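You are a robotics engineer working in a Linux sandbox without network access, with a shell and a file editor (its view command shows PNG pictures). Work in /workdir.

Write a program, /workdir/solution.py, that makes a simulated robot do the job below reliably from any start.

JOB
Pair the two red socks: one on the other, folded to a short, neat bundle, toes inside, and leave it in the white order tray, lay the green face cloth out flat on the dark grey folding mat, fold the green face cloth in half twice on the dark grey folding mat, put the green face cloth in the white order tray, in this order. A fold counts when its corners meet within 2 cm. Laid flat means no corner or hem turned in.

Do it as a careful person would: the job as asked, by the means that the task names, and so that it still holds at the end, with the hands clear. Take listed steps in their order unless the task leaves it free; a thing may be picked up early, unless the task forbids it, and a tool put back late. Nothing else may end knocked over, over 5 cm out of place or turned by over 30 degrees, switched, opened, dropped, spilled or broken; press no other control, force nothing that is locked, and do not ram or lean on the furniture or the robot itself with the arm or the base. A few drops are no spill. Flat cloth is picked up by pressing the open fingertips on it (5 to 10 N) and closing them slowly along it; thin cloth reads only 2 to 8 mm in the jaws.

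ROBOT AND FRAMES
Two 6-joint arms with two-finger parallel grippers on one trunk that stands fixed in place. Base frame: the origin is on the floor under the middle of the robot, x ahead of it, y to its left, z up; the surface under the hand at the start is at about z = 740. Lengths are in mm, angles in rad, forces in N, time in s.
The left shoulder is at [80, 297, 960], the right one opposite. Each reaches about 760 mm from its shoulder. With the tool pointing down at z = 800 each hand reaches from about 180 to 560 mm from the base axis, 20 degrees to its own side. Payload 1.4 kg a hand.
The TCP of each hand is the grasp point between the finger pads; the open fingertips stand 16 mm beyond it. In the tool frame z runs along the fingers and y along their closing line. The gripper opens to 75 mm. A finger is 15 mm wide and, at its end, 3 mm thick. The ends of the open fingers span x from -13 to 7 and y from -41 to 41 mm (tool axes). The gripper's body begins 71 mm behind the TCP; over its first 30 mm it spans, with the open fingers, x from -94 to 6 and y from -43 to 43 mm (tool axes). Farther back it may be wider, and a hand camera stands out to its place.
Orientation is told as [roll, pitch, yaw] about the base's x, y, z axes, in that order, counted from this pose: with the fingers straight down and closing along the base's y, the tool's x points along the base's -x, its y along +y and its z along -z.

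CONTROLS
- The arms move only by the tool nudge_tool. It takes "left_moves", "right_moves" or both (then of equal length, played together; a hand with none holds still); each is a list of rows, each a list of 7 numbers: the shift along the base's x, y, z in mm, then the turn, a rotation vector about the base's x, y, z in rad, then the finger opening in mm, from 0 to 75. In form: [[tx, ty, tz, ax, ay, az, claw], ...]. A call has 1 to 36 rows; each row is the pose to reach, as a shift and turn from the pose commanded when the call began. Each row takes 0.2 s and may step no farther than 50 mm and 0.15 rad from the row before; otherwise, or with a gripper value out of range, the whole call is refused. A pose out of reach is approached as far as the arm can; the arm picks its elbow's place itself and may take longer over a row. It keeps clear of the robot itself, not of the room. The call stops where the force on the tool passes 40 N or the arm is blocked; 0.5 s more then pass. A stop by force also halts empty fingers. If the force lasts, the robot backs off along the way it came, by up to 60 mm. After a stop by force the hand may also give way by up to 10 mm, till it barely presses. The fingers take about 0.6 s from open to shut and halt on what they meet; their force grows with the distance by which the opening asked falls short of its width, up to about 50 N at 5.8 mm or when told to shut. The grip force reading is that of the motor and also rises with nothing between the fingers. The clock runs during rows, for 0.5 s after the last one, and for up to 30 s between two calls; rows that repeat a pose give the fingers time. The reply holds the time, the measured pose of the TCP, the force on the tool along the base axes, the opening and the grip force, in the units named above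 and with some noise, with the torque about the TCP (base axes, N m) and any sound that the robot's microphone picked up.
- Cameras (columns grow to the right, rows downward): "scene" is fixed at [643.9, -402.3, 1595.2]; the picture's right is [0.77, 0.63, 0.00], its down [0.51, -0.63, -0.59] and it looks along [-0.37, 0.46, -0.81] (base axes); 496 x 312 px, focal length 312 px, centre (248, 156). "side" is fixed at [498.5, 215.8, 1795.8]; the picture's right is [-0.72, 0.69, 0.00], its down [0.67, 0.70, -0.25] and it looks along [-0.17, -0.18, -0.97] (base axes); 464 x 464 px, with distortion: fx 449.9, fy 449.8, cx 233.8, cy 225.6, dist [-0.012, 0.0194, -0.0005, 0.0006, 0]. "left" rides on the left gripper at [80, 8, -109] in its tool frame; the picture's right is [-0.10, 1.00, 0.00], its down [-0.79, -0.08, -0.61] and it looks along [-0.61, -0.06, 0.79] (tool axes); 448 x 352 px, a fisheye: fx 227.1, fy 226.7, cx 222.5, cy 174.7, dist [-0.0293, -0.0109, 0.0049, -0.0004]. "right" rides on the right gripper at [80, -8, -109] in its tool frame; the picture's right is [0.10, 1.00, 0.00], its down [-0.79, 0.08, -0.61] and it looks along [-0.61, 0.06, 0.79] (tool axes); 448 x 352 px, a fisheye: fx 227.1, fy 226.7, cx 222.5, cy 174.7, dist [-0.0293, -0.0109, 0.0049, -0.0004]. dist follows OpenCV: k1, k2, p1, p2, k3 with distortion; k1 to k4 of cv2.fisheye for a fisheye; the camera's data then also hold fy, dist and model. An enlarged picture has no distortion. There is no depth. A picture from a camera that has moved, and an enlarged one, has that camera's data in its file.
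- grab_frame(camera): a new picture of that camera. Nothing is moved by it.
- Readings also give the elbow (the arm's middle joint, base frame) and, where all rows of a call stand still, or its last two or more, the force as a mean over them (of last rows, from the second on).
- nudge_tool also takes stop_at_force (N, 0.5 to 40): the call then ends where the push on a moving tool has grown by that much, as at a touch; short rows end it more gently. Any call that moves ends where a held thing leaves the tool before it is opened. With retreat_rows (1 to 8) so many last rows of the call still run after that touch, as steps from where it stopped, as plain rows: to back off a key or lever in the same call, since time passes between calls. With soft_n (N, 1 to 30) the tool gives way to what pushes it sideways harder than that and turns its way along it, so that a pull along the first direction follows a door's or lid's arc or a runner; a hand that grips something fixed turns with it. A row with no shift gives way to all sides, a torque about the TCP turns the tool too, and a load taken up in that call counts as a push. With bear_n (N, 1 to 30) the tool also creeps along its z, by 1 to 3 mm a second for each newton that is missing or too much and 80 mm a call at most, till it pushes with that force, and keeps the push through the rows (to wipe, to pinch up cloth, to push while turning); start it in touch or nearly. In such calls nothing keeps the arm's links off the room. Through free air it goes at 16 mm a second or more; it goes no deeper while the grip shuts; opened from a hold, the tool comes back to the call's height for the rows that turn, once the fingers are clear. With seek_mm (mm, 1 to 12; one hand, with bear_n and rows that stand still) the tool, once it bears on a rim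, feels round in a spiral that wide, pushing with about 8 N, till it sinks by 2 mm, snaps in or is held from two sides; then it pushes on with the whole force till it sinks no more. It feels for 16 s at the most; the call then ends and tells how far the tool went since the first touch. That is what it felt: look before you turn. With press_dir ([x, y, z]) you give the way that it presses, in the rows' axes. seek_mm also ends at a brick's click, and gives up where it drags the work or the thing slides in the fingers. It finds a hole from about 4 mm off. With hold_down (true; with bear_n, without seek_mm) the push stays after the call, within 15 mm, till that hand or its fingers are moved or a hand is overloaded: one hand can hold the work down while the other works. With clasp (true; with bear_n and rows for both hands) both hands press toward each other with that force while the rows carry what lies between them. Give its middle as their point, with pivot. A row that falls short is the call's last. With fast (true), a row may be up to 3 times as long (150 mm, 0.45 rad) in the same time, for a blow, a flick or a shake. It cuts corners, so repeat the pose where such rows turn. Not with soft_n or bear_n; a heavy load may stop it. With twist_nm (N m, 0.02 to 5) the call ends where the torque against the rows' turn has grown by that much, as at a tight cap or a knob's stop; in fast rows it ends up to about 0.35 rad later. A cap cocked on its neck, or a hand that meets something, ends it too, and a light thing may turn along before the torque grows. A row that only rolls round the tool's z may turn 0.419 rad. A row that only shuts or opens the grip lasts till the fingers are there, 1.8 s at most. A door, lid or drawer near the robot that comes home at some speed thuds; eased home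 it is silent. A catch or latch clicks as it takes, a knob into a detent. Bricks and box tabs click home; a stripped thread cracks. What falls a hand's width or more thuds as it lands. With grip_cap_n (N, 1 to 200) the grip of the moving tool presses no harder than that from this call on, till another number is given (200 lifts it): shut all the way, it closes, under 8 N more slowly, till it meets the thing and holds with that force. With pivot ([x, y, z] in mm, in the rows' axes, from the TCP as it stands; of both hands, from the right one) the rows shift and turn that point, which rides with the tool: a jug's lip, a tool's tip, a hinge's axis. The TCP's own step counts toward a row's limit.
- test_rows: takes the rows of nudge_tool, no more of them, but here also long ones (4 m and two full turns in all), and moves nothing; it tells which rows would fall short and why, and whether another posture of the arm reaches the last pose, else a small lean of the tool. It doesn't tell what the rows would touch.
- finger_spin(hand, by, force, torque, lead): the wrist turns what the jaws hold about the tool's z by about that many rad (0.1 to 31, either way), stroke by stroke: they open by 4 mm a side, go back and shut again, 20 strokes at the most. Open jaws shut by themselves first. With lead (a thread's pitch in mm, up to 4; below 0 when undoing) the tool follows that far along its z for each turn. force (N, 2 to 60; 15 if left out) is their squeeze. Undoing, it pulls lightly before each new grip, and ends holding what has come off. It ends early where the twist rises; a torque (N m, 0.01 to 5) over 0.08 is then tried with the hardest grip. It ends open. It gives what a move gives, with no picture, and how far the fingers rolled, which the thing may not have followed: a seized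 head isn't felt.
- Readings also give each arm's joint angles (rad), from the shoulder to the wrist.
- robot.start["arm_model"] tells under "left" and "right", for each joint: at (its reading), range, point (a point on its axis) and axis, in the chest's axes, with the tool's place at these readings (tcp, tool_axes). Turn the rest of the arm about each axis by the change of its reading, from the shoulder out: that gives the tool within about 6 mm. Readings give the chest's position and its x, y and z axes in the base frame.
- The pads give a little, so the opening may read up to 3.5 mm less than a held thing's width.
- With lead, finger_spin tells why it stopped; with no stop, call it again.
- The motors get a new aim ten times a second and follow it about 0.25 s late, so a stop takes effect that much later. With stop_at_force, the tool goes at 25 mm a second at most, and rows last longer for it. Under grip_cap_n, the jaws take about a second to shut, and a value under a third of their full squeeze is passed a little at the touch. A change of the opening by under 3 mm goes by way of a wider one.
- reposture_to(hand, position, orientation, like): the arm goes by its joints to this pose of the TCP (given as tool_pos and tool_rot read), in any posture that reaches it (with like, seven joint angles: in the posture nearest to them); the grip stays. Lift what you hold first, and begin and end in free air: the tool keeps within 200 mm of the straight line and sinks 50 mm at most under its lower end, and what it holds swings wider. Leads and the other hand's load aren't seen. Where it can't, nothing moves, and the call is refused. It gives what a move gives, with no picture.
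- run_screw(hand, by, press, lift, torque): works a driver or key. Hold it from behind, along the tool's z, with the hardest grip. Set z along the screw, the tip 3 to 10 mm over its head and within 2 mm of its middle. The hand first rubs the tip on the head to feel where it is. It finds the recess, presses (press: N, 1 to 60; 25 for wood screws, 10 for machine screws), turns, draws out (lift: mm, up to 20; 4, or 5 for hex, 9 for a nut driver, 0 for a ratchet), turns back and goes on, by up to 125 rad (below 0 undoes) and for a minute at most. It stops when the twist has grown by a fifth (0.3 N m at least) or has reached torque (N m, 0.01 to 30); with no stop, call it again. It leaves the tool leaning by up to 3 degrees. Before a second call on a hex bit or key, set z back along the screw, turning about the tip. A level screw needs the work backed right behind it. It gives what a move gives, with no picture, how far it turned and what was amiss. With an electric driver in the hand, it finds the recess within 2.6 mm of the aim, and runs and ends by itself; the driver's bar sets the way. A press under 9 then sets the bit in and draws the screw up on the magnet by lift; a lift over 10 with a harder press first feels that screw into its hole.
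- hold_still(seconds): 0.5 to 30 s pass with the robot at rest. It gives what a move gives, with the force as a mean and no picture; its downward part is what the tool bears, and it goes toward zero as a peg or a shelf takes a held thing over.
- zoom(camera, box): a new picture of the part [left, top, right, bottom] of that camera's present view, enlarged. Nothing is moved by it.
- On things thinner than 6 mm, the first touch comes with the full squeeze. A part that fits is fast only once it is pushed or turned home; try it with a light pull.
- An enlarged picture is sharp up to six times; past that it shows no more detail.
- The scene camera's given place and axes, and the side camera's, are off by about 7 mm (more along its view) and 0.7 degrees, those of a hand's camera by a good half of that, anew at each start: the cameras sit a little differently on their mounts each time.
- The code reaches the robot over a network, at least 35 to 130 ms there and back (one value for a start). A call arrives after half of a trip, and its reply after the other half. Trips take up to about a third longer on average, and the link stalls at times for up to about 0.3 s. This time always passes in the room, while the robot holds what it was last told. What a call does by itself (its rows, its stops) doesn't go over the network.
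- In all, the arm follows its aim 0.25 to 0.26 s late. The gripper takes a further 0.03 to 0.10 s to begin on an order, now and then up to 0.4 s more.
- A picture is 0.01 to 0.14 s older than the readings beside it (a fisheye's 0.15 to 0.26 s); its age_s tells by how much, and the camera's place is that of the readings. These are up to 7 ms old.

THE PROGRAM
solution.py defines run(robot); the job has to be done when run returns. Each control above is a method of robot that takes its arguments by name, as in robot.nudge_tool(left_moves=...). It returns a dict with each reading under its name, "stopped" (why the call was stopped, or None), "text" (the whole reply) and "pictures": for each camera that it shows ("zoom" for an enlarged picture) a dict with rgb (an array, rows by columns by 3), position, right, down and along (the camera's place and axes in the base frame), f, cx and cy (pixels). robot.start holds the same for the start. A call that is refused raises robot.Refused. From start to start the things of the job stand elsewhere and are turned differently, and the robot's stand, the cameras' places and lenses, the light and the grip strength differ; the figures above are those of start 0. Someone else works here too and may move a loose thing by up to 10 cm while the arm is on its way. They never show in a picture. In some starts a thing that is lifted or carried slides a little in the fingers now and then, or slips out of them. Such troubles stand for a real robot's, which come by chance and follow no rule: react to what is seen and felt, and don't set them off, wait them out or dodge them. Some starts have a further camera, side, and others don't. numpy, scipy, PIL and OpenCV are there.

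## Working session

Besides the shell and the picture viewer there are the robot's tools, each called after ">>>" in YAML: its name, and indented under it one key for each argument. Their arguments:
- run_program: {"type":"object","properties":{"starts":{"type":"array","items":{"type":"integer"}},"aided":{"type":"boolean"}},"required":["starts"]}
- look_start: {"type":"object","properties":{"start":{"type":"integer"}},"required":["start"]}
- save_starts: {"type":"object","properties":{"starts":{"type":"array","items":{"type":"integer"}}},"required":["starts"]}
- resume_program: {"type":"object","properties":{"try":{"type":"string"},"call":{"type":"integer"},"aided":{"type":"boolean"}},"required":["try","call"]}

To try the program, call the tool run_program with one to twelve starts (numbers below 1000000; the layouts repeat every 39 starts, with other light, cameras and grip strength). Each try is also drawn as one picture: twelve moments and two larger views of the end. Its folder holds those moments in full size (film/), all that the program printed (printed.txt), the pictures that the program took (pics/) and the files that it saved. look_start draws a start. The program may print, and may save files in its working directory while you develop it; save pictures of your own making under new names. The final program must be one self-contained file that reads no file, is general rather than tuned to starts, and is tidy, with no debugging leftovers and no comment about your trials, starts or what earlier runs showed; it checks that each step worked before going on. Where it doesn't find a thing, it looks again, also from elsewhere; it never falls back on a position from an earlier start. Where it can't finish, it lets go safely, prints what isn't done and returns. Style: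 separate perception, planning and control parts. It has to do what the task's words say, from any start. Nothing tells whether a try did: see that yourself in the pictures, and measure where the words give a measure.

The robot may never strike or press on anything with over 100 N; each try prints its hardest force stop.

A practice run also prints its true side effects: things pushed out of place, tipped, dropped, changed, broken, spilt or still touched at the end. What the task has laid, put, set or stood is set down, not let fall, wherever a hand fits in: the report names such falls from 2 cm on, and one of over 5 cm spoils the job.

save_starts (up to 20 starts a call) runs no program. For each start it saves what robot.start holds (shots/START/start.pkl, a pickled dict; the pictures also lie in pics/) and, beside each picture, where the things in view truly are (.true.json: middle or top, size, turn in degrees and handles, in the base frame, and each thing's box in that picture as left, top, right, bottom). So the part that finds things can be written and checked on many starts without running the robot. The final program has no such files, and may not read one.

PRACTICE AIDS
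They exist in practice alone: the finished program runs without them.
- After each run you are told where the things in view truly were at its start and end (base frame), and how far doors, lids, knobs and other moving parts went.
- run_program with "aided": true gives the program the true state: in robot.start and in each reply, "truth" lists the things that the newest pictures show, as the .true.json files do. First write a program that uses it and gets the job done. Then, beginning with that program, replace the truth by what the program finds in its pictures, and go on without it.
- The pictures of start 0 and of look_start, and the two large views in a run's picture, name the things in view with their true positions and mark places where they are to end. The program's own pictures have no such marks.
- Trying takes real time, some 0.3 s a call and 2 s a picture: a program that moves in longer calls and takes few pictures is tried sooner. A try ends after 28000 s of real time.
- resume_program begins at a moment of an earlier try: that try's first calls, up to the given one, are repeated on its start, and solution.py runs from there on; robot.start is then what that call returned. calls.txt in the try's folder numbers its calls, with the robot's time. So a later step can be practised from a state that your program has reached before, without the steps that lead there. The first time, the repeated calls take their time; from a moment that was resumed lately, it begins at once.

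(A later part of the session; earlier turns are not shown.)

View /workdir/dev/m1.png

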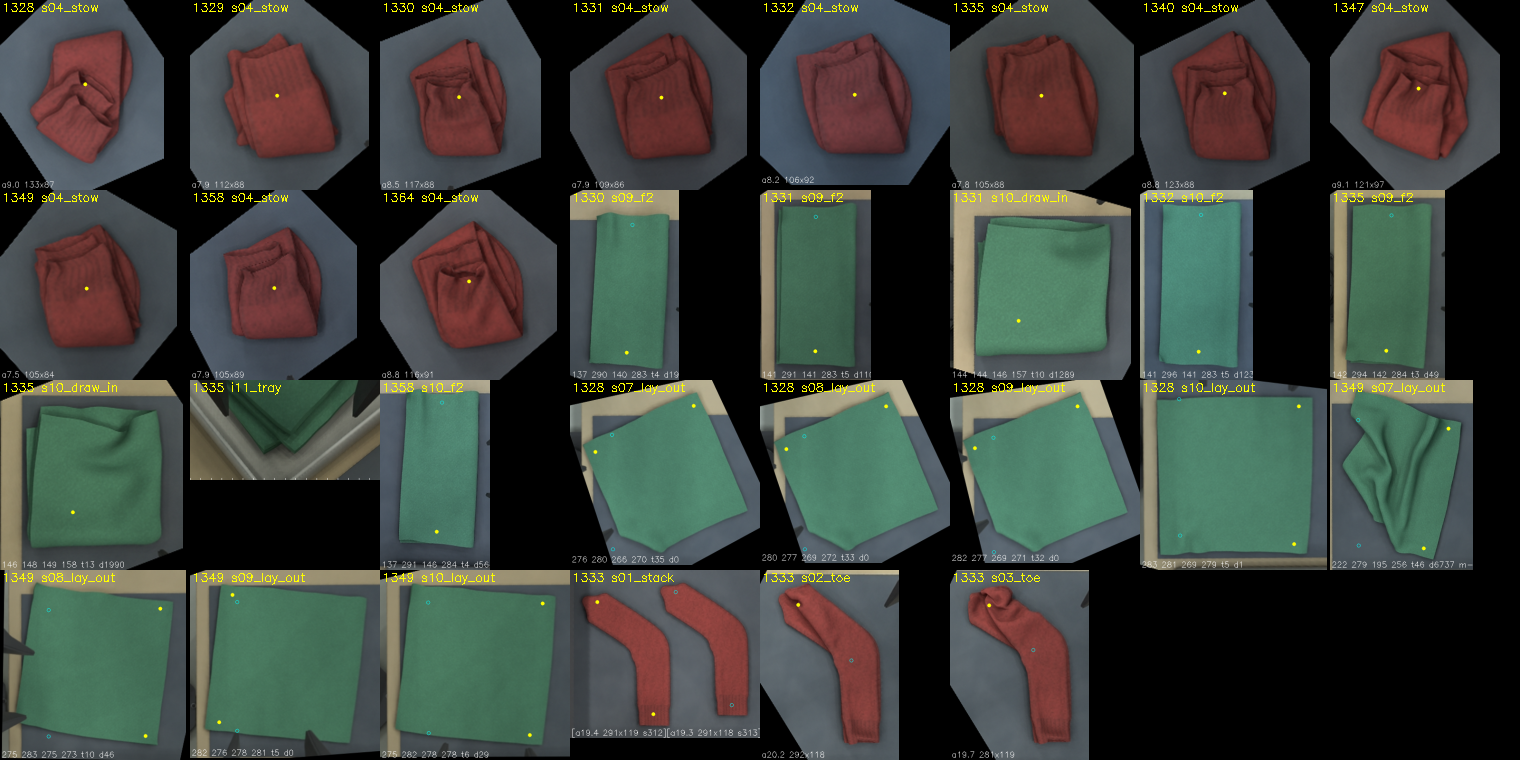

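```bash
cd /workdir; sed -n '/LOOK 10 /,$p' runs/056_start1328/log.txt | cut -c1-170 | sed -n '4,14p'; sed -n '/LOOK 7 /,/SETB/p' runs/056_start1328/log.txt | cut -c1-170 | sed -n '5,16p'; sed -n '/DO stow/,/LOOK/p' runs/056_start1335/log.txt | cut -c1-120; sed -n '/DO stack/,/LOOK/p' runs/056_start1333/log.txt | cut -c1-170; awk 'length>120' dev/work.py | wc -l
```

```text
== ABOVE 283 281 269 279 t5 d1 at [395.   -8.1] off [1.8 0.6]
== DO lay_out -2.3 l[501.8 118. ]y-90l8>[296.1 102.2]y-80 r[ 510.5 -131.1]y90l16>[ 294.7 -143.8]y80 edges l[525.7 119.9]>[272.1 102.4] r[ 534.5 -130.4]>[ 270.7 -143.6]
#227 [381|2892] nudge  L18 [477.  151.1 780.8] Fz=1.7 g=32.6/0 R18 [ 513.1 -139.5  827.3] Fz=1.8 g=32.7/0
drift [ 0. -3.] 0.008
drift [-1.  1.] 0.002
#230 [382|2897] nudge  L3 [490.  144.7 738.6] Fz=5.5 g=32.7/0 R3 [ 522.  -135.6  770.3] Fz=-0.5 g=32.7/0
#231 [384|2901] nudge  L3 [501.5 133.6 738. ] Fz=7.6 g=32.7/0 R3 [ 528.2 -130.7  748.7] Fz=0.7 g=32.7/0
close_in l [-28.2  29.7  -5.6] > [-16.8  18.6  -6.2] r [-4.  -5.5 25.3] > [ 2.1 -0.5  3.7]
#232 [385|2904] nudge  L4 [505.8 129.4 736.2] Fz=10.8 g=32.6/0 R4 [ 527.8 -130.8  741.5] Fz=6.5 g=32.6/0
#233 [387|2910] nudge {'grip_cap_n': 200} L7 [500.2 127.8 736.4] Fz=12.6 g=0.6/0 R7 [ 522.9 -129.8  742.7] Fz=7.7 g=6.2/13
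#234 [388|2913] nudge {'grip_cap_n': 45} L2 [501.  127.9 738. ] Fz=6.9 g=0.6/0 R2 [ 516.4 -127.8  744.5] Fz=1.9 g=2.1/59
== DO lay_out -1.3 l[ 258.3 -107.1]y-55l4>[296.1 102.2]y-90 r[ 470.4 -206.6]y-20l-4>[ 294.7 -143.8]y-75 edges l[ 247.6 -128.6]>[272.1 102.4] r[ 460.8 -228.6]>[ 270.7 -143
#147 [248|2496] nudge  R12 [ 467.4 -222.7  823.4] Fz=1.7 g=33.4/0
#148 [252|2502] nudge  L19 [ 219.5 -101.7  776.7] Fz=1.2 g=33.4/0
drift [-1.  4.] 0.007
drift [1. 3.] 0.004
#151 [254|2507] nudge  L3 [219.4 -95.4 739.7] Fz=6.7 g=33.4/0 R3 [ 468.7 -221.4  769.6] Fz=2.0 g=33.4/0
#152 [255|2509] nudge  L2 [ 228.4 -107.4  741.5] Fz=3.8 g=33.3/0 R2 [ 466.  -220.6  746.5] Fz=1.9 g=33.4/0
close_in l [-24.3  17.1  -3.6] > [-15.3   5.1  -1.9] r [ 2.9 -2.3 25.9] > [ 0.2 -1.5  2.8]
#153 [256|2515] nudge  L4 [ 227.4 -106.4  739.9] Fz=10.3 g=33.3/0 R4 [ 463.7 -220.3  739. ] Fz=6.6 g=33.4/0
#154 [258|2522] nudge {'grip_cap_n': 200} L7 [ 226.4 -105.8  739.1] Fz=10.8 g=8.8/45 R7 [ 466.1 -199.8  740.1] Fz=6.3 g=3.2/7
#155 [259|2530] nudge {'grip_cap_n': 45} L2 [ 227.  -106.8  740.1] Fz=5.6 g=0.3/58 R2 [ 467.  -198.8  741.2] Fz=2.2 g=2.3/60
#156 [260|2545] nudge  L4 [ 223.2 -108.5  739. ] Fz=11.6 g=0.3/59 R4 [ 460.6 -202.9  743.5] Fz=-2.3 g=2.3/59
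== DO stow 0.1 l[454.4  61.8]y-20l8>[591.  363.9]y0 edges l[438.2  17.7]>[591.  316.9]
#93 [137|1104] nudge  L16 [444.1  32.3 824.9] Fz=1.6 g=59.3/0
drift [ 0. -2.] 0.028
#95 [138|1116] nudge  L3 [443.9  29.8 777.8] Fz=1.9 g=59.3/0
#96 [139|1135] nudge  L2 [446.6  29.6 750.9] Fz=2.7 g=59.3/0
close_in l [-0.2 -1.8 30.2] > [ 2.4 -1.9  3.3]
#97 [140|1184] nudge  L4 [446.2  31.2 744.9] Fz=8.6 g=59.5/0
#98 [142|1305] nudge {'grip_cap_n': 200} L7 [458.1  56.8 746.9] Fz=11.0 g=7.6/50
#99 [143|1379] nudge {'grip_cap_n': 45} L2 [460.   59.7 749.4] Fz=5.5 g=7.6/50
#100 [144|1444] nudge  L3 [458.3  67.  767.4] Fz=-1.7 g=7.6/49
#101 [149|1661] nudge  L21 [590.8 421.8 884.2] Fz=-1.6 g=7.7/49
tray_shift [0. 0. 0.]
#104 [154|1809] nudge  L9 [592.7 362.1 782.3] Fz=1.7 g=7.7/49
#105 [155|1824] nudge  L1 [592.2 363.4 765.3] Fz=2.3 g=7.7/49
close_in l [ 1.7 -1.9 18.3] > [ 1.2 -0.5  1.3]
#106 [157|1863] nudge  L5 [579.6 350.9 798. ] Fz=-0.7 g=29.7/0
#107 [160|1879] nudge  L13 [260.7 503.8 937.3] Fz=0.5 g=39.5/0
== LOOK 5 call 112 [a8.2 103x94 s118] at [585.5 373.2] tray [496. 366.]
== DO stack 2.7 l[318.4 197.2]y0l4>[468.4 179. ]y0 r[210.7 -18.2]y-20l-28>[360.7 -37.3]y-20 edges l[318.5 217.2]>[468.5 199. ] r[204.8 -37.3]>[354.8 -56.5]
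#24 [40|122] nudge  L15 [318.8 214.2 818.1] Fz=1.4 g=28.9/0 R15 [210.6 -33.9 819.6] Fz=1.6 g=28.7/0
drift [-1. -1.] 0.004
drift [-3.  0.] 0.004
#27 [42|129] nudge  L3 [317.5 213.6 766.5] Fz=1.6 g=28.9/0 R3 [206.3 -33.  772.5] Fz=1.3 g=28.7/0
#28 [43|133] nudge  L2 [320.2 209.6 747.8] Fz=2.7 g=28.9/0 R2 [202.5 -32.  748.6] Fz=6.3 g=28.8/0
close_in l [ 0.1  2.9 22.6] > [ 2.8 -1.   3.9] r [ 3.6 -1.2 26.2] > [-0.2 -0.2  2.3]
#29 [44|147] nudge  L4 [316.3 210.6 741.6] Fz=6.1 g=28.9/0 R4 [202.9 -32.1 747.9] Fz=9.4 g=28.7/0
#30 [46|179] nudge {'grip_cap_n': 200} L7 [310.9 191.1 741.5] Fz=6.2 g=1.9/52 R7 [199.5 -16.4 747.9] Fz=6.7 g=1.1/52
#31 [47|235] nudge {'grip_cap_n': 45} L2 [312.4 190.  742.8] Fz=1.4 g=1.9/52 R2 [201.6 -13.1 748.9] Fz=3.0 g=1.1/52
#32 [48|280] nudge  L3 [308.3 188.6 766.8] Fz=-3.3 g=1.9/52 R3 [201.5 -10.  771.5] Fz=-2.4 g=1.1/52
#33 [53|445] nudge  L19 [460.1 178.2 757.4] Fz=-2.2 g=1.9/52 R19 [357.2 -39.3 760.5] Fz=-2.1 g=1.1/52
#34 [54|466] nudge  L1 [468.7 178.9 762. ] Fz=-1.3 g=1.9/52 R1 [357.8 -39.  760.4] Fz=-0.7 g=1.1/52
#35 [55|569] nudge  L1 [468.7 179.3 762.1] Fz=-0.1 g=1.9/52 R1 [361.2 -37.9 762. ] Fz=-0.3 g=1.1/52
close_in l [-7.2 -0.8 -2.6] > [1.4 0.3 2.1] r [-3.6 -1.7  0.5] > [ 0.3 -0.3  2. ]
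#36 [56|619] nudge  L5 [462.  196.3 806.2] Fz=-2.7 g=30.3/0 R5 [368.3 -51.4 803.7] Fz=-1.7 g=30.3/0
#37 [60|632] nudge  L14 [258.7 495.2 928.8] Fz=-3.3 g=39.1/0 R14 [ 261.  -500.5  940. ] Fz=-2.3 g=40.1/0
== LOOK 2 call 42 [a19.8 290x119 s310] at [438.   62.3] tray [346. 366.]
18
```

```bash
cd /workdir; wc -l src/*.py; cat src/p5_control.py
```

```text
   287 src/p0_head.py
   249 src/p1_calib.py
    87 src/p2_socks.py
   125 src/p3_cloth.py
   142 src/p3_eyes.py
   497 src/p4_plan.py
   256 src/p5_control.py
   393 src/p6_job.py
  2036 total


# ======================================================================================
# Control
# ======================================================================================

STIFFNESS = np.array([70.0, 70.0, 70.0, 30.0, 30.0, 10.0]) * 1000      # of the joints, N mm / rad

Way = namedtuple("Way", "p R gap", defaults=(None, None, None))


def between(a, b, share):
    return Pose(a.p + share * (b.p - a.p), turn(share * turn_vector(b.R @ a.R.T)) @ a.R)


def rows_needed(a, b, step, twist):
    return max(length(b.p - a.p) / step, length(turn_vector(b.R @ a.R.T)) / twist, 0.1)


class Arm:
    """One arm: its readings, its commanded pose, and both as true poses of the fingertips."""

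    def __init__(self, hand, start):
        self.hand = hand
        self.chain = Kinematics(start["arm_model"][hand], np.array(start["chest position"]))
        self.calibration = None
        self.update(start)
        self.command, self.gap, self.sunk = self.read, 75.0, np.zeros(6)

    def update(self, reply):
        rotation = Rotation.from_euler("xyz", reply[self.hand + "_tool_rot"]).as_matrix()
        self.read = Pose(np.array(reply[self.hand + "_tool_pos"]), rotation @ tool_axes(0))
        self.jacobian = self.chain.jacobian(self.read)
        self.opening, self.push = reply[self.hand + "_finger_gap"], reply[self.hand + "_contact_force"][2]

    def _true_tip(self, tool):
        if self.calibration:
            tool = self.calibration.true_tool(self.hand, tool, self.chain.jacobian(tool))
        return Pose(tool.p + tool.R @ TIP, tool.R)

    @property
    def tip(self):
        """Where the fingertips are."""
        return self._true_tip(self.read)

    @property
    def aim(self):
        """Where the fingertips are told to be."""
        return self._true_tip(self.command)

    def command_for(self, tip):
        command = tool = tool_at(tip)
        for _ in range(2 if self.calibration else 0):
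            shift, twist = self.calibration.tool_error(self.hand, self.chain.jacobian(command))
            command = Pose(tool.p - shift, twist.T @ tool.R)
        return command

    def give(self, force):
        """The shift and turn by which the command must lead the tool to push straight down so hard."""
        push = -force * UP
        return self.jacobian @ (self.jacobian.T @ np.r_[push, np.cross(self.read.R @ TIP, push)] / STIFFNESS)


class Body:
    """Moves the hands and takes pictures, all in the calibrated frame."""

    def __init__(self, robot):
        self.robot = robot
        self.arms = {hand: Arm(hand, robot.start) for hand in HANDS}
        self.space = Space({hand: arm.chain for hand, arm in self.arms.items()})
        self.plain = {name: View(picture) for name, picture in robot.start["pictures"].items()}
        self.fixed = sorted(self.plain.keys() - HANDS, key=lambda name: self.plain[name].axes[2, 2])   # steepest first
        self.parks = {hand: self.space.parking(hand, self.plain[self.fixed[0]].position) for hand in HANDS}
        self.calibration = None

    def use(self, calibration):
        self.calibration = calibration
        for hand, arm in self.arms.items():
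            arm.calibration, arm.chain.shift = calibration, calibration.arm_shift(hand)

    def _play(self, rows, **options):
        """Plays rows of (commanded pose, opening) for each hand."""
        for first in range(0, len(next(iter(rows.values()))), 36):
            moves = {}
            for hand in rows:
                start = self.arms[hand].command
                moves[hand + "_moves"] = [np.r_[pose.p - start.p, turn_vector(pose.R @ start.R.T), gap].tolist()
                                          for pose, gap in rows[hand][first:first + 36]]
            try:
                reply = self.robot.nudge_tool(**moves, **options)
            except self.robot.Refused as refusal:
                raise Setback(refusal) from None
            problem = reply["stopped"] or next((key for key in reply if "out of reach" in key), None)
            for hand, arm in self.arms.items():
                arm.update(reply)
                if hand in rows:
                    arm.command, arm.gap = rows[hand][first:first + 36][-1]
                    if problem:
                        arm.command, arm.sunk = arm.read, np.zeros(6)
            if problem:
                short = "reach" in problem or "blocked" in problem
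                raise (Blocked if "force" in problem else OutOfReach if short else Setback)(problem)

    def move(self, ways, speed=220.0, rest=0):
        """Leads each hand through its list of Ways, in step with the other; what a Way omits is kept."""
        rows = {hand: [(self.arms[hand].command, self.arms[hand].gap)] for hand in ways}
        aims = {hand: self.arms[hand].aim for hand in ways}
        legs = list(zip(*ways.values()))
        for leg, leg_speed in zip(legs, np.broadcast_to(speed, len(legs))):
            spans = {}
            for hand, way in zip(ways, leg):
                aims[hand] = Pose(aims[hand].p if way.p is None else np.asarray(way.p, float),
                                  aims[hand].R if way.R is None else way.R)
                start, gap = rows[hand][-1]
                goal = self.space.eased(hand, self.arms[hand].command_for(aims[hand]))
                spans[hand] = (start, goal, gap, gap if way.gap is None else way.gap)
            count = int(np.ceil(max(max(rows_needed(a, b, 0.2 * leg_speed, 0.13), abs(to - gap) / leg_speed * 5)
                                    for a, b, gap, to in spans.values())))
            for share in np.arange(1, count + 1) / count:
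                poses = {hand: self.space.eased(hand, between(a, b, share)) for hand, (a, b, _, _) in spans.items()}
                pieces = int(np.ceil(max(rows_needed(rows[hand][-1][0], poses[hand], 49, 0.147) for hand in ways)))
                for hand, (_, _, gap, to) in spans.items():
                    last = rows[hand][-1][0]
                    rows[hand] += [(between(last, poses[hand], (k + 1) / pieces), gap + share * (to - gap))
                                   for k in range(pieces)]
        self._play({hand: r[1:] + r[-1:] * rest for hand, r in rows.items()})

    def shift(self, shifts, gap=None, **options):
        self.move({hand: [Way(self.arms[hand].aim.p + shift, None, gap)] for hand, shift in shifts.items()}, **options)

    def close_in(self, targets, tries=1):
        """Goes on by what the fingertips still lack of the targets, which makes up for the soft joints."""
        for _ in range(tries):
            self.shift({hand: target - self.arms[hand].tip.p for hand, target in targets.items()}, speed=100)
            if all(length((target - self.arms[hand].tip.p)[:2]) < 3 for hand, target in targets.items()):
                return

    def press(self, force, hands, gap=None, rows=2, slides=None, **options):
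        """Sets the downward push of the soft arms and leads the fingers to the gap."""
        plan = {}
        for hand in hands:
            arm = self.arms[hand]
            give = arm.give(force) - arm.sunk
            arm.sunk = arm.sunk + give
            plan[arm] = (give + np.r_[slides[hand] if slides else (0, 0), 0, 0, 0, 0], arm.gap if gap is None else gap)
            rows = max(rows, int(np.ceil(length(give[:3]) / 20)))
        self._play({arm.hand: [(Pose(arm.command.p + give[:3] * k / rows + UP * ((rows - k) % 2) * 1.5,
                                     turn(give[3:] * k / rows) @ arm.command.R), arm.gap + (to - arm.gap) * k / rows)
                               for k in range(1, rows + 1)] for arm, (give, to) in plan.items()}, **options)

    def wait(self, seconds):
        reply = self.robot.hold_still(seconds=seconds)
        for arm in self.arms.values():
            arm.update(reply)

    def _in_turn(self, ways, points, far_first):
        """Moves hands that work close to each other one after the other."""
        if len(ways) == 1 or points["left"][1] - points["right"][1] > 200:
            self.move(ways, rest=2)
            return
        for hand in sorted(ways, key=lambda hand: points[hand][0], reverse=far_first):
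            self.move({hand: ways[hand]}, rest=2)

    def hover(self, grips, gap, height=75.0):
        """Brings the open hands over their grips."""
        ways = {}
        for hand, grip in grips.items():
            p, tip = self.arms[hand].aim.p, tip_pose(grip)
            ways[hand] = [Way(at_height(p, max(p[2], 850))), Way(at_height(tip.p, 860), tip.R, gap),
                          Way(self.space.relaxed(hand, Pose(tip.p + height * UP, tip.R)), tip.R)]
        self._in_turn(ways, {hand: grip.p for hand, grip in grips.items()}, True)

    def touch(self, grips, force=6.0):
        """Presses the open fingertips on the fabric."""
        ends = {hand: grip.p + UP * (np.abs(tip_pose(grip).R[2, :2]) @ [6, self.arms[hand].gap / 2])
                for hand, grip in grips.items()}
        self.move({hand: [Way(end + 21 * UP, tip_pose(grips[hand]).R)] for hand, end in ends.items()}, rest=1)
        self.close_in(ends)
        if any(self.arms[hand].tip.p[2] > MAT_Z + 30 for hand in grips):
            raise Blocked("the fingers have met something")
        self.press(force, grips, rows=4)
        too_hard = [hand for hand in grips if self.arms[hand].push > force + 9]
        if too_hard:
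            self.shift(dict.fromkeys(too_hard, 3 * UP))

    def pinch(self, slides, force=6.0):
        """Closes the pressed fingertips slowly along the fabric, then firms the grip and eases the push."""
        with suppress(OutOfReach):
            self.press(force, slides, 0, 7, slides, grip_cap_n=200)
        with suppress(OutOfReach):
            self.press(0, slides, grip_cap_n=45)

    def hold(self, hands, thick=THINNEST):
        """Whether all these hands are shut on fabric at least so thick."""
        return all(self.arms[hand].gap == 0 and self.arms[hand].opening > thick for hand in hands)

    def park(self, hands=HANDS):
        """Swings the empty hands up and aside, out of the cameras' way; hands that block each other step apart."""
        for _ in range(5):
            places = {hand: self.arms[hand].aim.p for hand in hands}
            with suppress(Setback):
                self._in_turn({hand: [Way(at_height(p, max(p[2], 850))), Way(*self.parks[hand], 40)]
                               for hand, p in places.items()}, places, False)
                return
            for hand in hands:
                with suppress(Setback):
                    self.shift({hand: np.array([-15, 45 * SIDE[hand], 30])})

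    def let_go(self):
        """Sets down on the mat whatever the hands hold, and parks them."""
        holding = [hand for hand in HANDS if self.hold([hand])]
        if len(holding) < len(HANDS):
            empty = [hand for hand in HANDS if hand not in holding]
            with suppress(Setback):
                self.shift(dict.fromkeys(empty, 2 * UP), gap=40)
            self.park(empty)
        for _ in range(3 if holding else 0):
            with suppress(Setback):
                self.move({hand: self._way_down(hand) for hand in holding}, speed=150, rest=1)
                break
        if holding:
            with suppress(Setback):
                self.shift(dict.fromkeys(holding, 2 * UP), gap=45, speed=100)
            self.park(holding)

    def _way_down(self, hand):
        """The way to the nearest point well on the mat and off the tray; what hangs from the hand trails."""
        mat, p = self.calibration.mat, self.arms[hand].tip.p
        spots = Grid(mat.centre - 130, mat.centre + 130, 10.0).xy.reshape(-1, 2)
        spots = spots[self.space.tray.margin(spots) < -60]
        spot = spots[length(spots - p[:2] + [0.4 * (p[2] - MAT_Z), 0]).argmin()]
        over = max(p[2], 930) if self.space.tray.margin(p) > -20 else p[2]
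        return [Way(at_height(p, over)), Way(at_height((p[:2] + spot) / 2, over)), Way(at_height(spot, min(p[2], MAT_Z + 20)))]

    def _true(self, camera, view):
        if not self.calibration:
            return view
        arm = self.arms.get(camera)
        return self.calibration.true_view(camera, view, *((arm.read, arm.jacobian) if arm else ()))

    def raw_picture(self, camera):
        return View(self.robot.grab_frame(camera=camera)["pictures"][camera])

    def picture(self, camera):
        return self._true(camera, self.raw_picture(camera))

    def raw_close_up(self, camera, points, wide=None):
        """An enlarged picture that holds the points; for a hand's camera, its present wide view is needed."""
        wide = wide or self._true(camera, self.plain[camera])
        pixels, size = wide.pixels(points), np.array(wide.rgb.shape[1::-1])
        low, high = np.clip(pixels.min(0), 0, size - 20), np.clip(pixels.max(0), 20, size)
        box = np.r_[low, np.maximum(high, low + 20)].round().astype(int).tolist()
        return View(self.robot.zoom(camera=camera, box=box)["pictures"]["zoom"])

    def close_up(self, camera, points, wide=None):
        return self._true(camera, self.raw_close_up(camera, points, wide))
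```

```bash
cd /workdir; cat src/p6_job.py
```

```text
# ======================================================================================
# Control: manoeuvres with fabric
# ======================================================================================

HANGING = 1060.0        # height of the fingertips at which the cloth or a sock hangs free

# The way of the folded cloth over the tray's rim: how far short of their goal and how high the fingertips pass.
OVER_THE_RIM = ((213, 92), (139, 97), (86, 82), (39, 57), (0, 26))


class Handling:
    """Carries out plans. Each manoeuvre begins and ends with parked hands, or raises a Setback."""

    def __init__(self, body, eyes):
        self.body, self.eyes = body, eyes

    def _take_edges(self, sight, plan, staying=0.0, inward=6.0):
        """The inner finger stays on the fabric while the outer one scoops the edge up against it.

        The edges are lifted a little, and inward, and put back unless all their layers have come along.
        Returns how far from their planned points on the fabric the fingers hold it. They slide along the edge
        a little as they close; staying is the share of that by which the fabric does not follow them.
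        """
        body, span = self.body, plan.style.depth + plan.style.margin
        outs = {hand: unit(tip_pose(grip).R[:2, 1]) for hand, grip in plan.first.items()}
        outs = {hand: out * np.sign(out @ plan.edges[hand].out) for hand, out in outs.items()}
        grips = {hand: grip._replace(p=grip.p + level(outs[hand]) * span / 2) for hand, grip in plan.first.items()}
        body.hover(grips, span)
        grips = self.eyes.recheck(sight, grips)
        body.touch(grips)
        touched = {hand: body.arms[hand].tip.p for hand in outs}
        body.pinch({hand: -out * (span / 2 + plan.style.lead) for hand, out in outs.items()})
        taken = {hand: body.arms[hand].tip.p for hand in outs}
        if body.hold(outs, plan.style.thick):
            body.move({hand: [Way(taken[hand] - inward * level(out) + 28 * UP)] for hand, out in outs.items()}, 100, rest=1)
        if not body.hold(outs, plan.style.thick):
            body.move({hand: [Way(taken[hand] + 8 * level(out) + 12 * UP)] for hand, out in outs.items()}, 100, rest=1)
            self._release(plan._replace(goals=plan.edges))
            raise Setback("the fabric is not in the fingers")
        slid = {hand: left_of(out) * ((taken[hand] - touched[hand])[:2] @ left_of(out)) for hand, out in outs.items()}
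        return {hand: (touched[hand] - grip.p)[:2] + staying * slid[hand] for hand, grip in grips.items()}

    def _release(self, plan):
        """Opens with the lower finger still and draws the fingers out along themselves."""
        body, ways = self.body, {}
        for hand, goal in plan.goals.items():
            aim, out = body.arms[hand].aim, level(goal.out)
            p = aim.p + 3 * UP - 15 * aim.R[:, 1] * np.sign(aim.R[:, 1] @ out) * min(1, 2 * plan.style.back)
            ways[hand] = [Way(p, gap=30), Way(p + 10 * out - 15 * aim.R[:, 2]), Way(p + 10 * out - 50 * aim.R[:, 2])]
        body.move(ways, speed=[80, 150, 150])
        body.park(list(ways))

    def _leave_edges(self, plan, targets, tries=3):
        self.body.close_in(targets, tries)
        self._release(plan)

    def _arches(self, sight, plan, staying=0.0):
        """Takes the edges. Returns where to leave them, as far off as they were taken, and the arches that lead there."""
        targets, arches = {}, {}
        for hand, miss in self._take_edges(sight, plan, staying, 16).items():
            out, onward = plan.edges[hand].out, plan.goals[hand].out
            first, last = plan.first[hand], plan.last[hand]
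            targets[hand] = last.p + level((miss @ out) * onward - (miss @ left_of(out)) * left_of(onward))
            first = first._replace(p=first.p + level(miss))
            top = length(targets[hand] - first.p) / 2 - plan.style.sag
            arches[hand] = [Way(*pose) for pose in arch(first, last._replace(p=targets[hand] + 8 * UP), top)[1:]]
        return targets, arches

    def fold_socks(self, sight, plan):
        targets, arches = self._arches(sight, plan)
        self.body.move(arches, speed=[120] + [150] * 4 + [120] * 2, rest=1)
        self._leave_edges(plan, targets)

    def fold_cloth(self, sight, plan):
        """Folds true: short of the goal each hand looks where the lower layer now lies."""
        targets, arches = self._arches(sight, plan, 0.75)
        self.body.move({hand: ways[:-2] for hand, ways in arches.items()}, speed=[120] + [150] * 3 + [120], rest=2)
        shifts = {hand: self.eyes.aim(sight, hand, plan.last[hand].p, goal.out) for hand, goal in plan.goals.items()}
        self.body.move({hand: [Way(way.p + shifts[hand], way.R) for way in ways[-2:]] for hand, ways in arches.items()},
                       speed=110, rest=1)
        self._leave_edges(plan, {hand: target + shifts[hand] for hand, target in targets.items()})

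    def drag(self, sight, plan):
        """Draws the fabric along the bench by one point of its edge."""
        (hand, first), (last,) = *plan.first.items(), plan.last.values()
        way = unit(last.p - first.p)
        self._take_edges(sight, plan)
        self.body.move({hand: [Way(first.p + 30 * way + 50 * UP), Way(last.p - 30 * way + 30 * UP, tip_pose(last).R),
                               Way(last.p + 4 * UP)]}, speed=[200, 200, 120], rest=1)
        self._leave_edges(plan, {hand: last.p}, 1)

    def stack(self, sight, plan, bulge):
        """Lays a sock on the other. Its heel hangs down, so it touches first and trails toward the bulge."""
        body, hang = self.body, ((sight.points - np.mean([grip.p[:2] for grip in plan.first.values()], 0)) @ bulge).max()
        misses = self._take_edges(sight, plan)
        targets = {hand: plan.last[hand].p + level(misses[hand]) for hand in HANDS}
        body.move({hand: [Way(plan.first[hand].p + level(bulge) * 0.4 * hang + UP * (hang + 25))]
                   + [Way(targets[hand] + level(bulge) * aside * hang + UP * (up * hang + 6), tip_pose(plan.last[hand]).R)
                      for aside, up in ((0.9, 1.05), (0.8, 0.65), (0.3, 0.2), (0, 0))] for hand in HANDS},
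                  speed=[150, 150, 100, 100, 100], rest=1)
        self._leave_edges(plan, targets)

    def lay_out(self, sight, plan):
        """Hangs the cloth up by two corners, pulls the hem between them straight and lays it down toward the robot."""
        body = self.body
        self._take_edges(sight, plan)
        middle, ahead = (plan.last["left"].p + plan.last["right"].p) / 2, -level(plan.goals["left"].out)

        def half_span():
            return length(body.arms["left"].tip.p - body.arms["right"].tip.p) / 2

        def point(hand, forward, z):
            aside = SIDE[hand] * half - max(0, half - 128)      # a long hem gives way from the tray
            return at_height(middle + forward * ahead + aside * np.cross(UP, ahead), z)

        half = min(half_span(), 120) - 6
        raised = {hand: tip_pose(grip._replace(tilt=tilted(-ahead[:2], 0.6))).R for hand, grip in plan.last.items()}
        body.move({hand: [Way(plan.first[hand].p + 60 * UP), Way(point(hand, 250, HANGING), raised[hand])] for hand in HANDS})
        while half < 200:
            half += 12
            body.move({hand: [Way(point(hand, 250, HANGING))] for hand in HANDS}, speed=80, rest=1)
            if half - half_span() > 9:
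                half = half_span() + 3
                break
        if not body.hold(HANDS):
            raise Setback("the cloth has slipped from the fingers")
        body.move({hand: [Way(point(hand, 380, HANGING - 20))] for hand in HANDS}, speed=150, rest=3)
        targets = {hand: point(hand, 0, plan.style.height) for hand in HANDS}
        body.move({hand: [Way(point(hand, 70, 775), tip_pose(plan.last[hand]).R), Way(targets[hand] + 4 * UP)] for hand in HANDS},
                  speed=[170, 100], rest=1)
        self._leave_edges(plan, targets)

    def draw_in(self, sight, plan):
        """Draws the folded cloth over the rim into the tray. Its open end trails all the way and cannot curl under."""
        (hand, first), (last,) = *plan.first.items(), plan.last.values()
        onward = level(plan.goals[hand].out)
        points = [at_height(last.p - short * onward, MAT_Z + height) for short, height in OVER_THE_RIM
                  if short <= max(0, (last.p - first.p) @ onward - 20)]
        self._take_edges(sight, plan)
        self.body.move({hand: [Way(points[0], tip_pose(last).R)]}, speed=110, rest=1)
        shift = self.eyes.tray_shift()
        self.body.move({hand: [Way(point + shift) for point in points]}, speed=110, rest=1)
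        self._leave_edges(plan, {hand: last.p + shift})

    def _hang_up(self, sight, plan, hang):
        """Lifts a thing by one edge till it hangs, and brings it over the place where its far end is to lie."""
        (hand, first), (last,) = *plan.first.items(), plan.last.values()
        inward, ahead = level(sight.centre - first.p[:2]), -level(plan.goals[hand].out)
        over = MAT_Z + TRAY_HEIGHT + hang + 35
        self._take_edges(sight, plan)
        try:
            self.body.move({hand: [Way(first.p + inward + 0.8 * hang * UP), Way(at_height(first.p + 1.6 * inward, over)),
                                   Way(at_height(last.p + hang * ahead, over), tip_pose(last).R)]}, speed=130, rest=1)
        except OutOfReach:
            if self.body.arms[hand].tip.p[2] < over - 70:
                raise

    def _lay_down(self, plan, hang, shift=0.0):
        """Lowers a hanging thing on its far end and lays it down from there."""
        (hand, last), = plan.last.items()
        target, ahead = last.p + shift, -level(plan.goals[hand].out)
        points = [target + hang * (on * ahead + up * UP) + 8 * UP for on, up in ((1, 0.9), (0.25, 0.17), (0, 0))]
        points.insert(0, at_height(points[0], self.body.arms[hand].aim.p[2]))
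        self.body.move({hand: [Way(point) for point in points]}, speed=110, rest=1)
        self._leave_edges(plan, {hand: target})

    def spread(self, sight, plan):
        """Hangs a sock or the cloth up by one point, so that it falls open, and lays it down at full length."""
        self._hang_up(sight, plan, SOCK_LENGTH - 40)
        self.body.wait(2.0)
        self._lay_down(plan, SOCK_LENGTH - 40)

    def stow(self, sight, plan):
        """Carries the bundle, hanging by one side, to the tray, which may have been moved meanwhile."""
        (hand, first), = plan.first.items()
        hang = ((first.p[:2] - sight.points) @ plan.edges[hand].out).max()
        self._hang_up(sight, plan, hang)
        self._lay_down(plan, hang, self.eyes.tray_shift())

    def strip(self, hand, grips):
        """Lowers what is caught on a fingertip onto the mat, holds it down with the other hand and draws the finger out."""
        body, (other,) = self.body, grips.keys() - {hand}
        own, holding = tip_pose(grips[hand]), {other: grips[other]}
        body.move({hand: [Way(at_height(body.arms[hand].aim.p, HANGING + 60)),
                          Way(at_height(grips[other].p, HANGING + 20), own.R),
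                          Way(at_height(grips[other].p, MAT_Z + 130)), Way(own.p + 25 * UP)]}, speed=160, rest=1)
        body.hover(holding, 25)
        body.touch(holding, 14)
        body.shift({hand: -130 * own.R[:, 2]}, speed=100, rest=1)
        body.press(0, holding)
        body.park([hand])
        body.park([other])


# ======================================================================================
# The job
# ======================================================================================

class Job:
    """Each step looks at the bench, says whether its work is done and, if not, makes one move toward it."""

    def __init__(self, robot):
        self.body = Body(robot)
        self.space = self.body.space
        self.eyes = Eyes(self.body)
        self.handling = Handling(self.body, self.eyes)
        self.chance = Chance()
        self.setbacks = 0           # moves in a row that went wrong; after a few, the work on that thing begins anew
        self.sock_folds = None      # once the socks are paired, the number of folds made in them
        self.cuffward = None        # and the way from their toes to their cuffs
        self.held_side = None       # the side by which the bundle was last brought to the tray
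        self.set_down = False       # and whether it was set down there, rather than lost on the way
        self.socks_stowed = False
        self.survey = None          # the tray as it stood when the cloth's place was chosen, that place and its cost
        self.lenience = 0.5         # how much more awkward than there the folds may be where the cloth has come to lie
        self.lead = np.zeros(3)     # the shift and turn by which it is laid off that place, so as to come to lie on it
        self.folds = None           # once the cloth has lain flat, the number of folds seen in it
        self.cloth_stowed = False

    @property
    def mat(self):
        return self.body.calibration.mat

    def do(self):
        self.keep_at(self.prepare, 3)
        self.keep_at(self.sock_step, 36)
        self.eyes.mat()
        self.keep_at(self.cloth_step, 48)
        self.socks_stowed = all(map(self.in_tray, self.eyes.find(red_mask, "the socks", MAT_Z + 13)))
        if not self.socks_stowed:
            self.keep_at(self.sock_step, 12)

    def undone(self):
        steps = {"pair the socks, fold them and leave them in the tray": self.socks_stowed,
                 "lay the face cloth out flat": self.folds is not None,
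                 "fold the face cloth in half twice": self.folds == 2,
                 "put the face cloth in the tray": self.cloth_stowed}
        return [step for step, done in steps.items() if not done]

    def keep_at(self, step, moves):
        for _ in range(moves):
            try:
                if self.hands_free() and step():
                    return
                self.setbacks = 0
            except Setback as setback:
                self.setbacks += 1
                if isinstance(setback, Blocked):
                    self.space.caution = min(self.space.caution + 5, 18)
                self.body.let_go()
        raise Unfinished(f"a step did not work in {moves} moves")

    def hands_free(self):
        """Whether nothing hangs on the parked hands; what does is stripped off, and is then in no known state."""
        caught = [hand for hand in HANDS if self.body.calibration and self.eyes.snagged(hand)]
        if caught:
            self.folds = self.sock_folds = None
            self.handling.strip(caught[0], plan_stripping(self.space, self.mat)[0])
        return not caught

    def prepare(self):
        self.body.park()
        self.eyes.calibrate()
        return True

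    def feasible(self, plan):
        return np.isfinite(plan.cost) and self.setbacks < 4

    def carry_out(self, manoeuvre, sight, plan):
        if np.isinf(plan.cost):
            raise Setback("there is no way to reach it")
        manoeuvre(sight, plan)
        self.chance.let_go = [goal.p for goal in plan.goals.values()]

    def in_tray(self, sight):
        return np.percentile(self.space.tray.margin(sight.points), 1) > -4

    def sock_step(self):
        self.eyes.tray()
        sights = self.eyes.find(red_mask, "the socks", MAT_Z + 6 + 3.5 * (self.sock_folds or 0))
        self.chance.note(sights[-1])
        together = len(sights) == 1 and self.sock_folds is not None
        if together:
            sight = sights[0] = self.eyes.from_above(sights[0])
            if self.sock_folds > 0 and is_bundle(sight):
                if self.stow_socks(sight):
                    return self.socks_stowed
            elif self.fold_socks(sight, read_sock(sight, self.cuffward)):
                return False
        self.sock_folds, self.cuffward = 0 if together else None, None
        socks = [read_sock(sight) for sight in sights]
        if len(socks) == 2 and all(map(is_flat_sock, sights, socks)):
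            plan, lower = plan_stack(self.space, socks)
            if self.feasible(plan):
                self.sock_folds, self.cuffward = 0, unit(lower.cuff - lower.toe)
                return self.handling.stack(sights[socks[0] is lower], plan, lower.bulge)
        return self.sort_socks(sights, socks)

    def fold_socks(self, sight, pair):
        """Makes the next fold, of the toes first and then of the cuffs. Says whether the pair lay fit for one."""
        if is_pair(sight, pair, 0):
            self.sock_folds, plan, far = 0, plan_toe_fold(self.space, pair), pair.cuff
        elif self.cuffward is not None and self.sock_folds < 2 and is_pair(sight, pair, 1):
            self.sock_folds, plan, far = 1, plan_cuff_fold(self.space, pair), pair.at(0.45 * pair.size)[0]
        else:
            return False
        if not self.feasible(plan):
            return False
        self.cuffward, self.set_down = unit(far - pair.toe), False
        self.handling.fold_socks(sight, plan)
        self.sock_folds += 1
        return True

    def stow_socks(self, bundle):
        """Lays the bundle in the tray, unless it has been set down there. Says whether either is so."""
        brought = self.held_side is not None and self.space.tray.margin(bundle.centre) > 0
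        self.sock_folds, plan = 2, plan_bundle(self.space, bundle, self.held_side if brought else -self.cuffward)
        self.socks_stowed = self.in_tray(bundle) and (self.set_down or not self.feasible(plan))
        if self.socks_stowed or not self.feasible(plan):
            return self.socks_stowed
        (_, self.held_side, _), = plan.goals.values()
        self.handling.stow(bundle, plan)
        self.set_down = True
        return True

    def sort_socks(self, sights, socks):
        """Lays out anew the sock that lies worst."""
        def neatness(k):
            lie = (socks[k].cuff[1] - socks[k].toe[1]) / 600
            return is_flat_sock(sights[k], socks[k]) * (2 + socks[k].face / 2) + lie + self.chance.doubt(0.1)

        k = min(range(len(socks)), key=neatness)
        others = np.concatenate([sight.points[::20] for sight in sights if len(sights) == 1 or sight is not sights[k]])
        plan = plan_spread(self.space, sights[k], socks[k], others, self.mat, self.chance)
        return self.carry_out(self.handling.spread, sights[k], plan)

    def cloth_step(self):
        tray = self.eyes.tray()
        if self.survey is None or length(tray.centre - self.survey[0].centre) > 12:
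            self.survey = (tray, *cloth_place(self.space, self.mat))
        _, place, ease = self.survey
        sight = self.eyes.find(green_mask, "the face cloth", MAT_Z + 2 + 2.5 * (self.folds or 0))[0]
        self.chance.note(sight)
        if self.folds is not None or sight.area > 0.85 * CLOTH_SIDE ** 2:
            sight = self.eyes.from_above(sight)
        corners = four_corners(sight.outline)
        on_mat = self.mat.margin(corners).min() > min(0, self.mat.margin(place.corners).min()) - 7
        if is_folded(sight, corners, 0):
            self.chance.let_go = []
            plan = plan_folds(self.space, corners) if on_mat else NO_PLAN
            if self.feasible(plan) and plan.cost < ease + self.lenience:
                self.folds = 0
                return self.handling.fold_cloth(sight, plan)
            miss = np.r_[corners.mean(0) - place.centre, heading(corners[1] - corners[0]) - place.yaw]
            self.lead = np.clip(self.lead - 0.6 * miss * (length(miss[:2]) < 25), [-8, -12, -0.06], [8, 12, 0.06])
            self.lenience += 0.4 * on_mat
        elif self.folds in (0, 1) and is_folded(sight, corners, 1):
            self.folds, plan = 1, plan_second_fold(self.space, corners)
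            if self.feasible(plan):
                return self.handling.fold_cloth(sight, plan)
        elif self.folds in (1, 2) and is_folded(sight, corners, 2, 5 * (self.folds == 2)):
            self.folds, self.cloth_stowed, plan = 2, self.in_tray(sight), plan_packet(self.space, corners)
            if self.cloth_stowed or self.feasible(plan):
                return self.cloth_stowed or self.handling.draw_in(sight, plan)
        doubled, self.folds = self.folds is not None and sight.area < 0.62 * CLOTH_SIDE ** 2, None
        plan = plan_unfold(self.space, corners, place) if doubled else NO_PLAN
        if np.isfinite(plan.cost):
            return self.carry_out(self.handling.spread, sight, plan)
        return self.open_out(sight, Rect(*(place[:3] + self.lead), *place[3:]))

    def open_out(self, sight, place):
        """Makes one move toward a cloth that lies flat on its place."""
        in_tray = self.space.tray.margin(sight.points).max() > 0
        if not in_tray and length(sight.centre - place.centre) > 170:
            return self.carry_out(self.handling.drag, sight, plan_drag(self.space, sight, place, self.chance))
        if not in_tray and sight.area > (0.35 + self.chance.doubt(0.04)) * CLOTH_SIDE ** 2:
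            plan = plan_lift(self.space, sight, place, self.chance)
            if self.feasible(plan):
                return self.carry_out(self.handling.lay_out, sight, plan)
        return self.carry_out(self.handling.spread, sight, plan_shake_out(self.space, sight, place, self.chance))


def run(robot):
    job = Job(robot)
    try:
        job.do()
    except (Unfinished, robot.Refused) as reason:
        job.body.let_go()
        print(f"Stopped: {reason}. Not done: {'; '.join(job.undone())}.")
    else:
        print("Done: the socks and the face cloth are folded and in the tray.")
```

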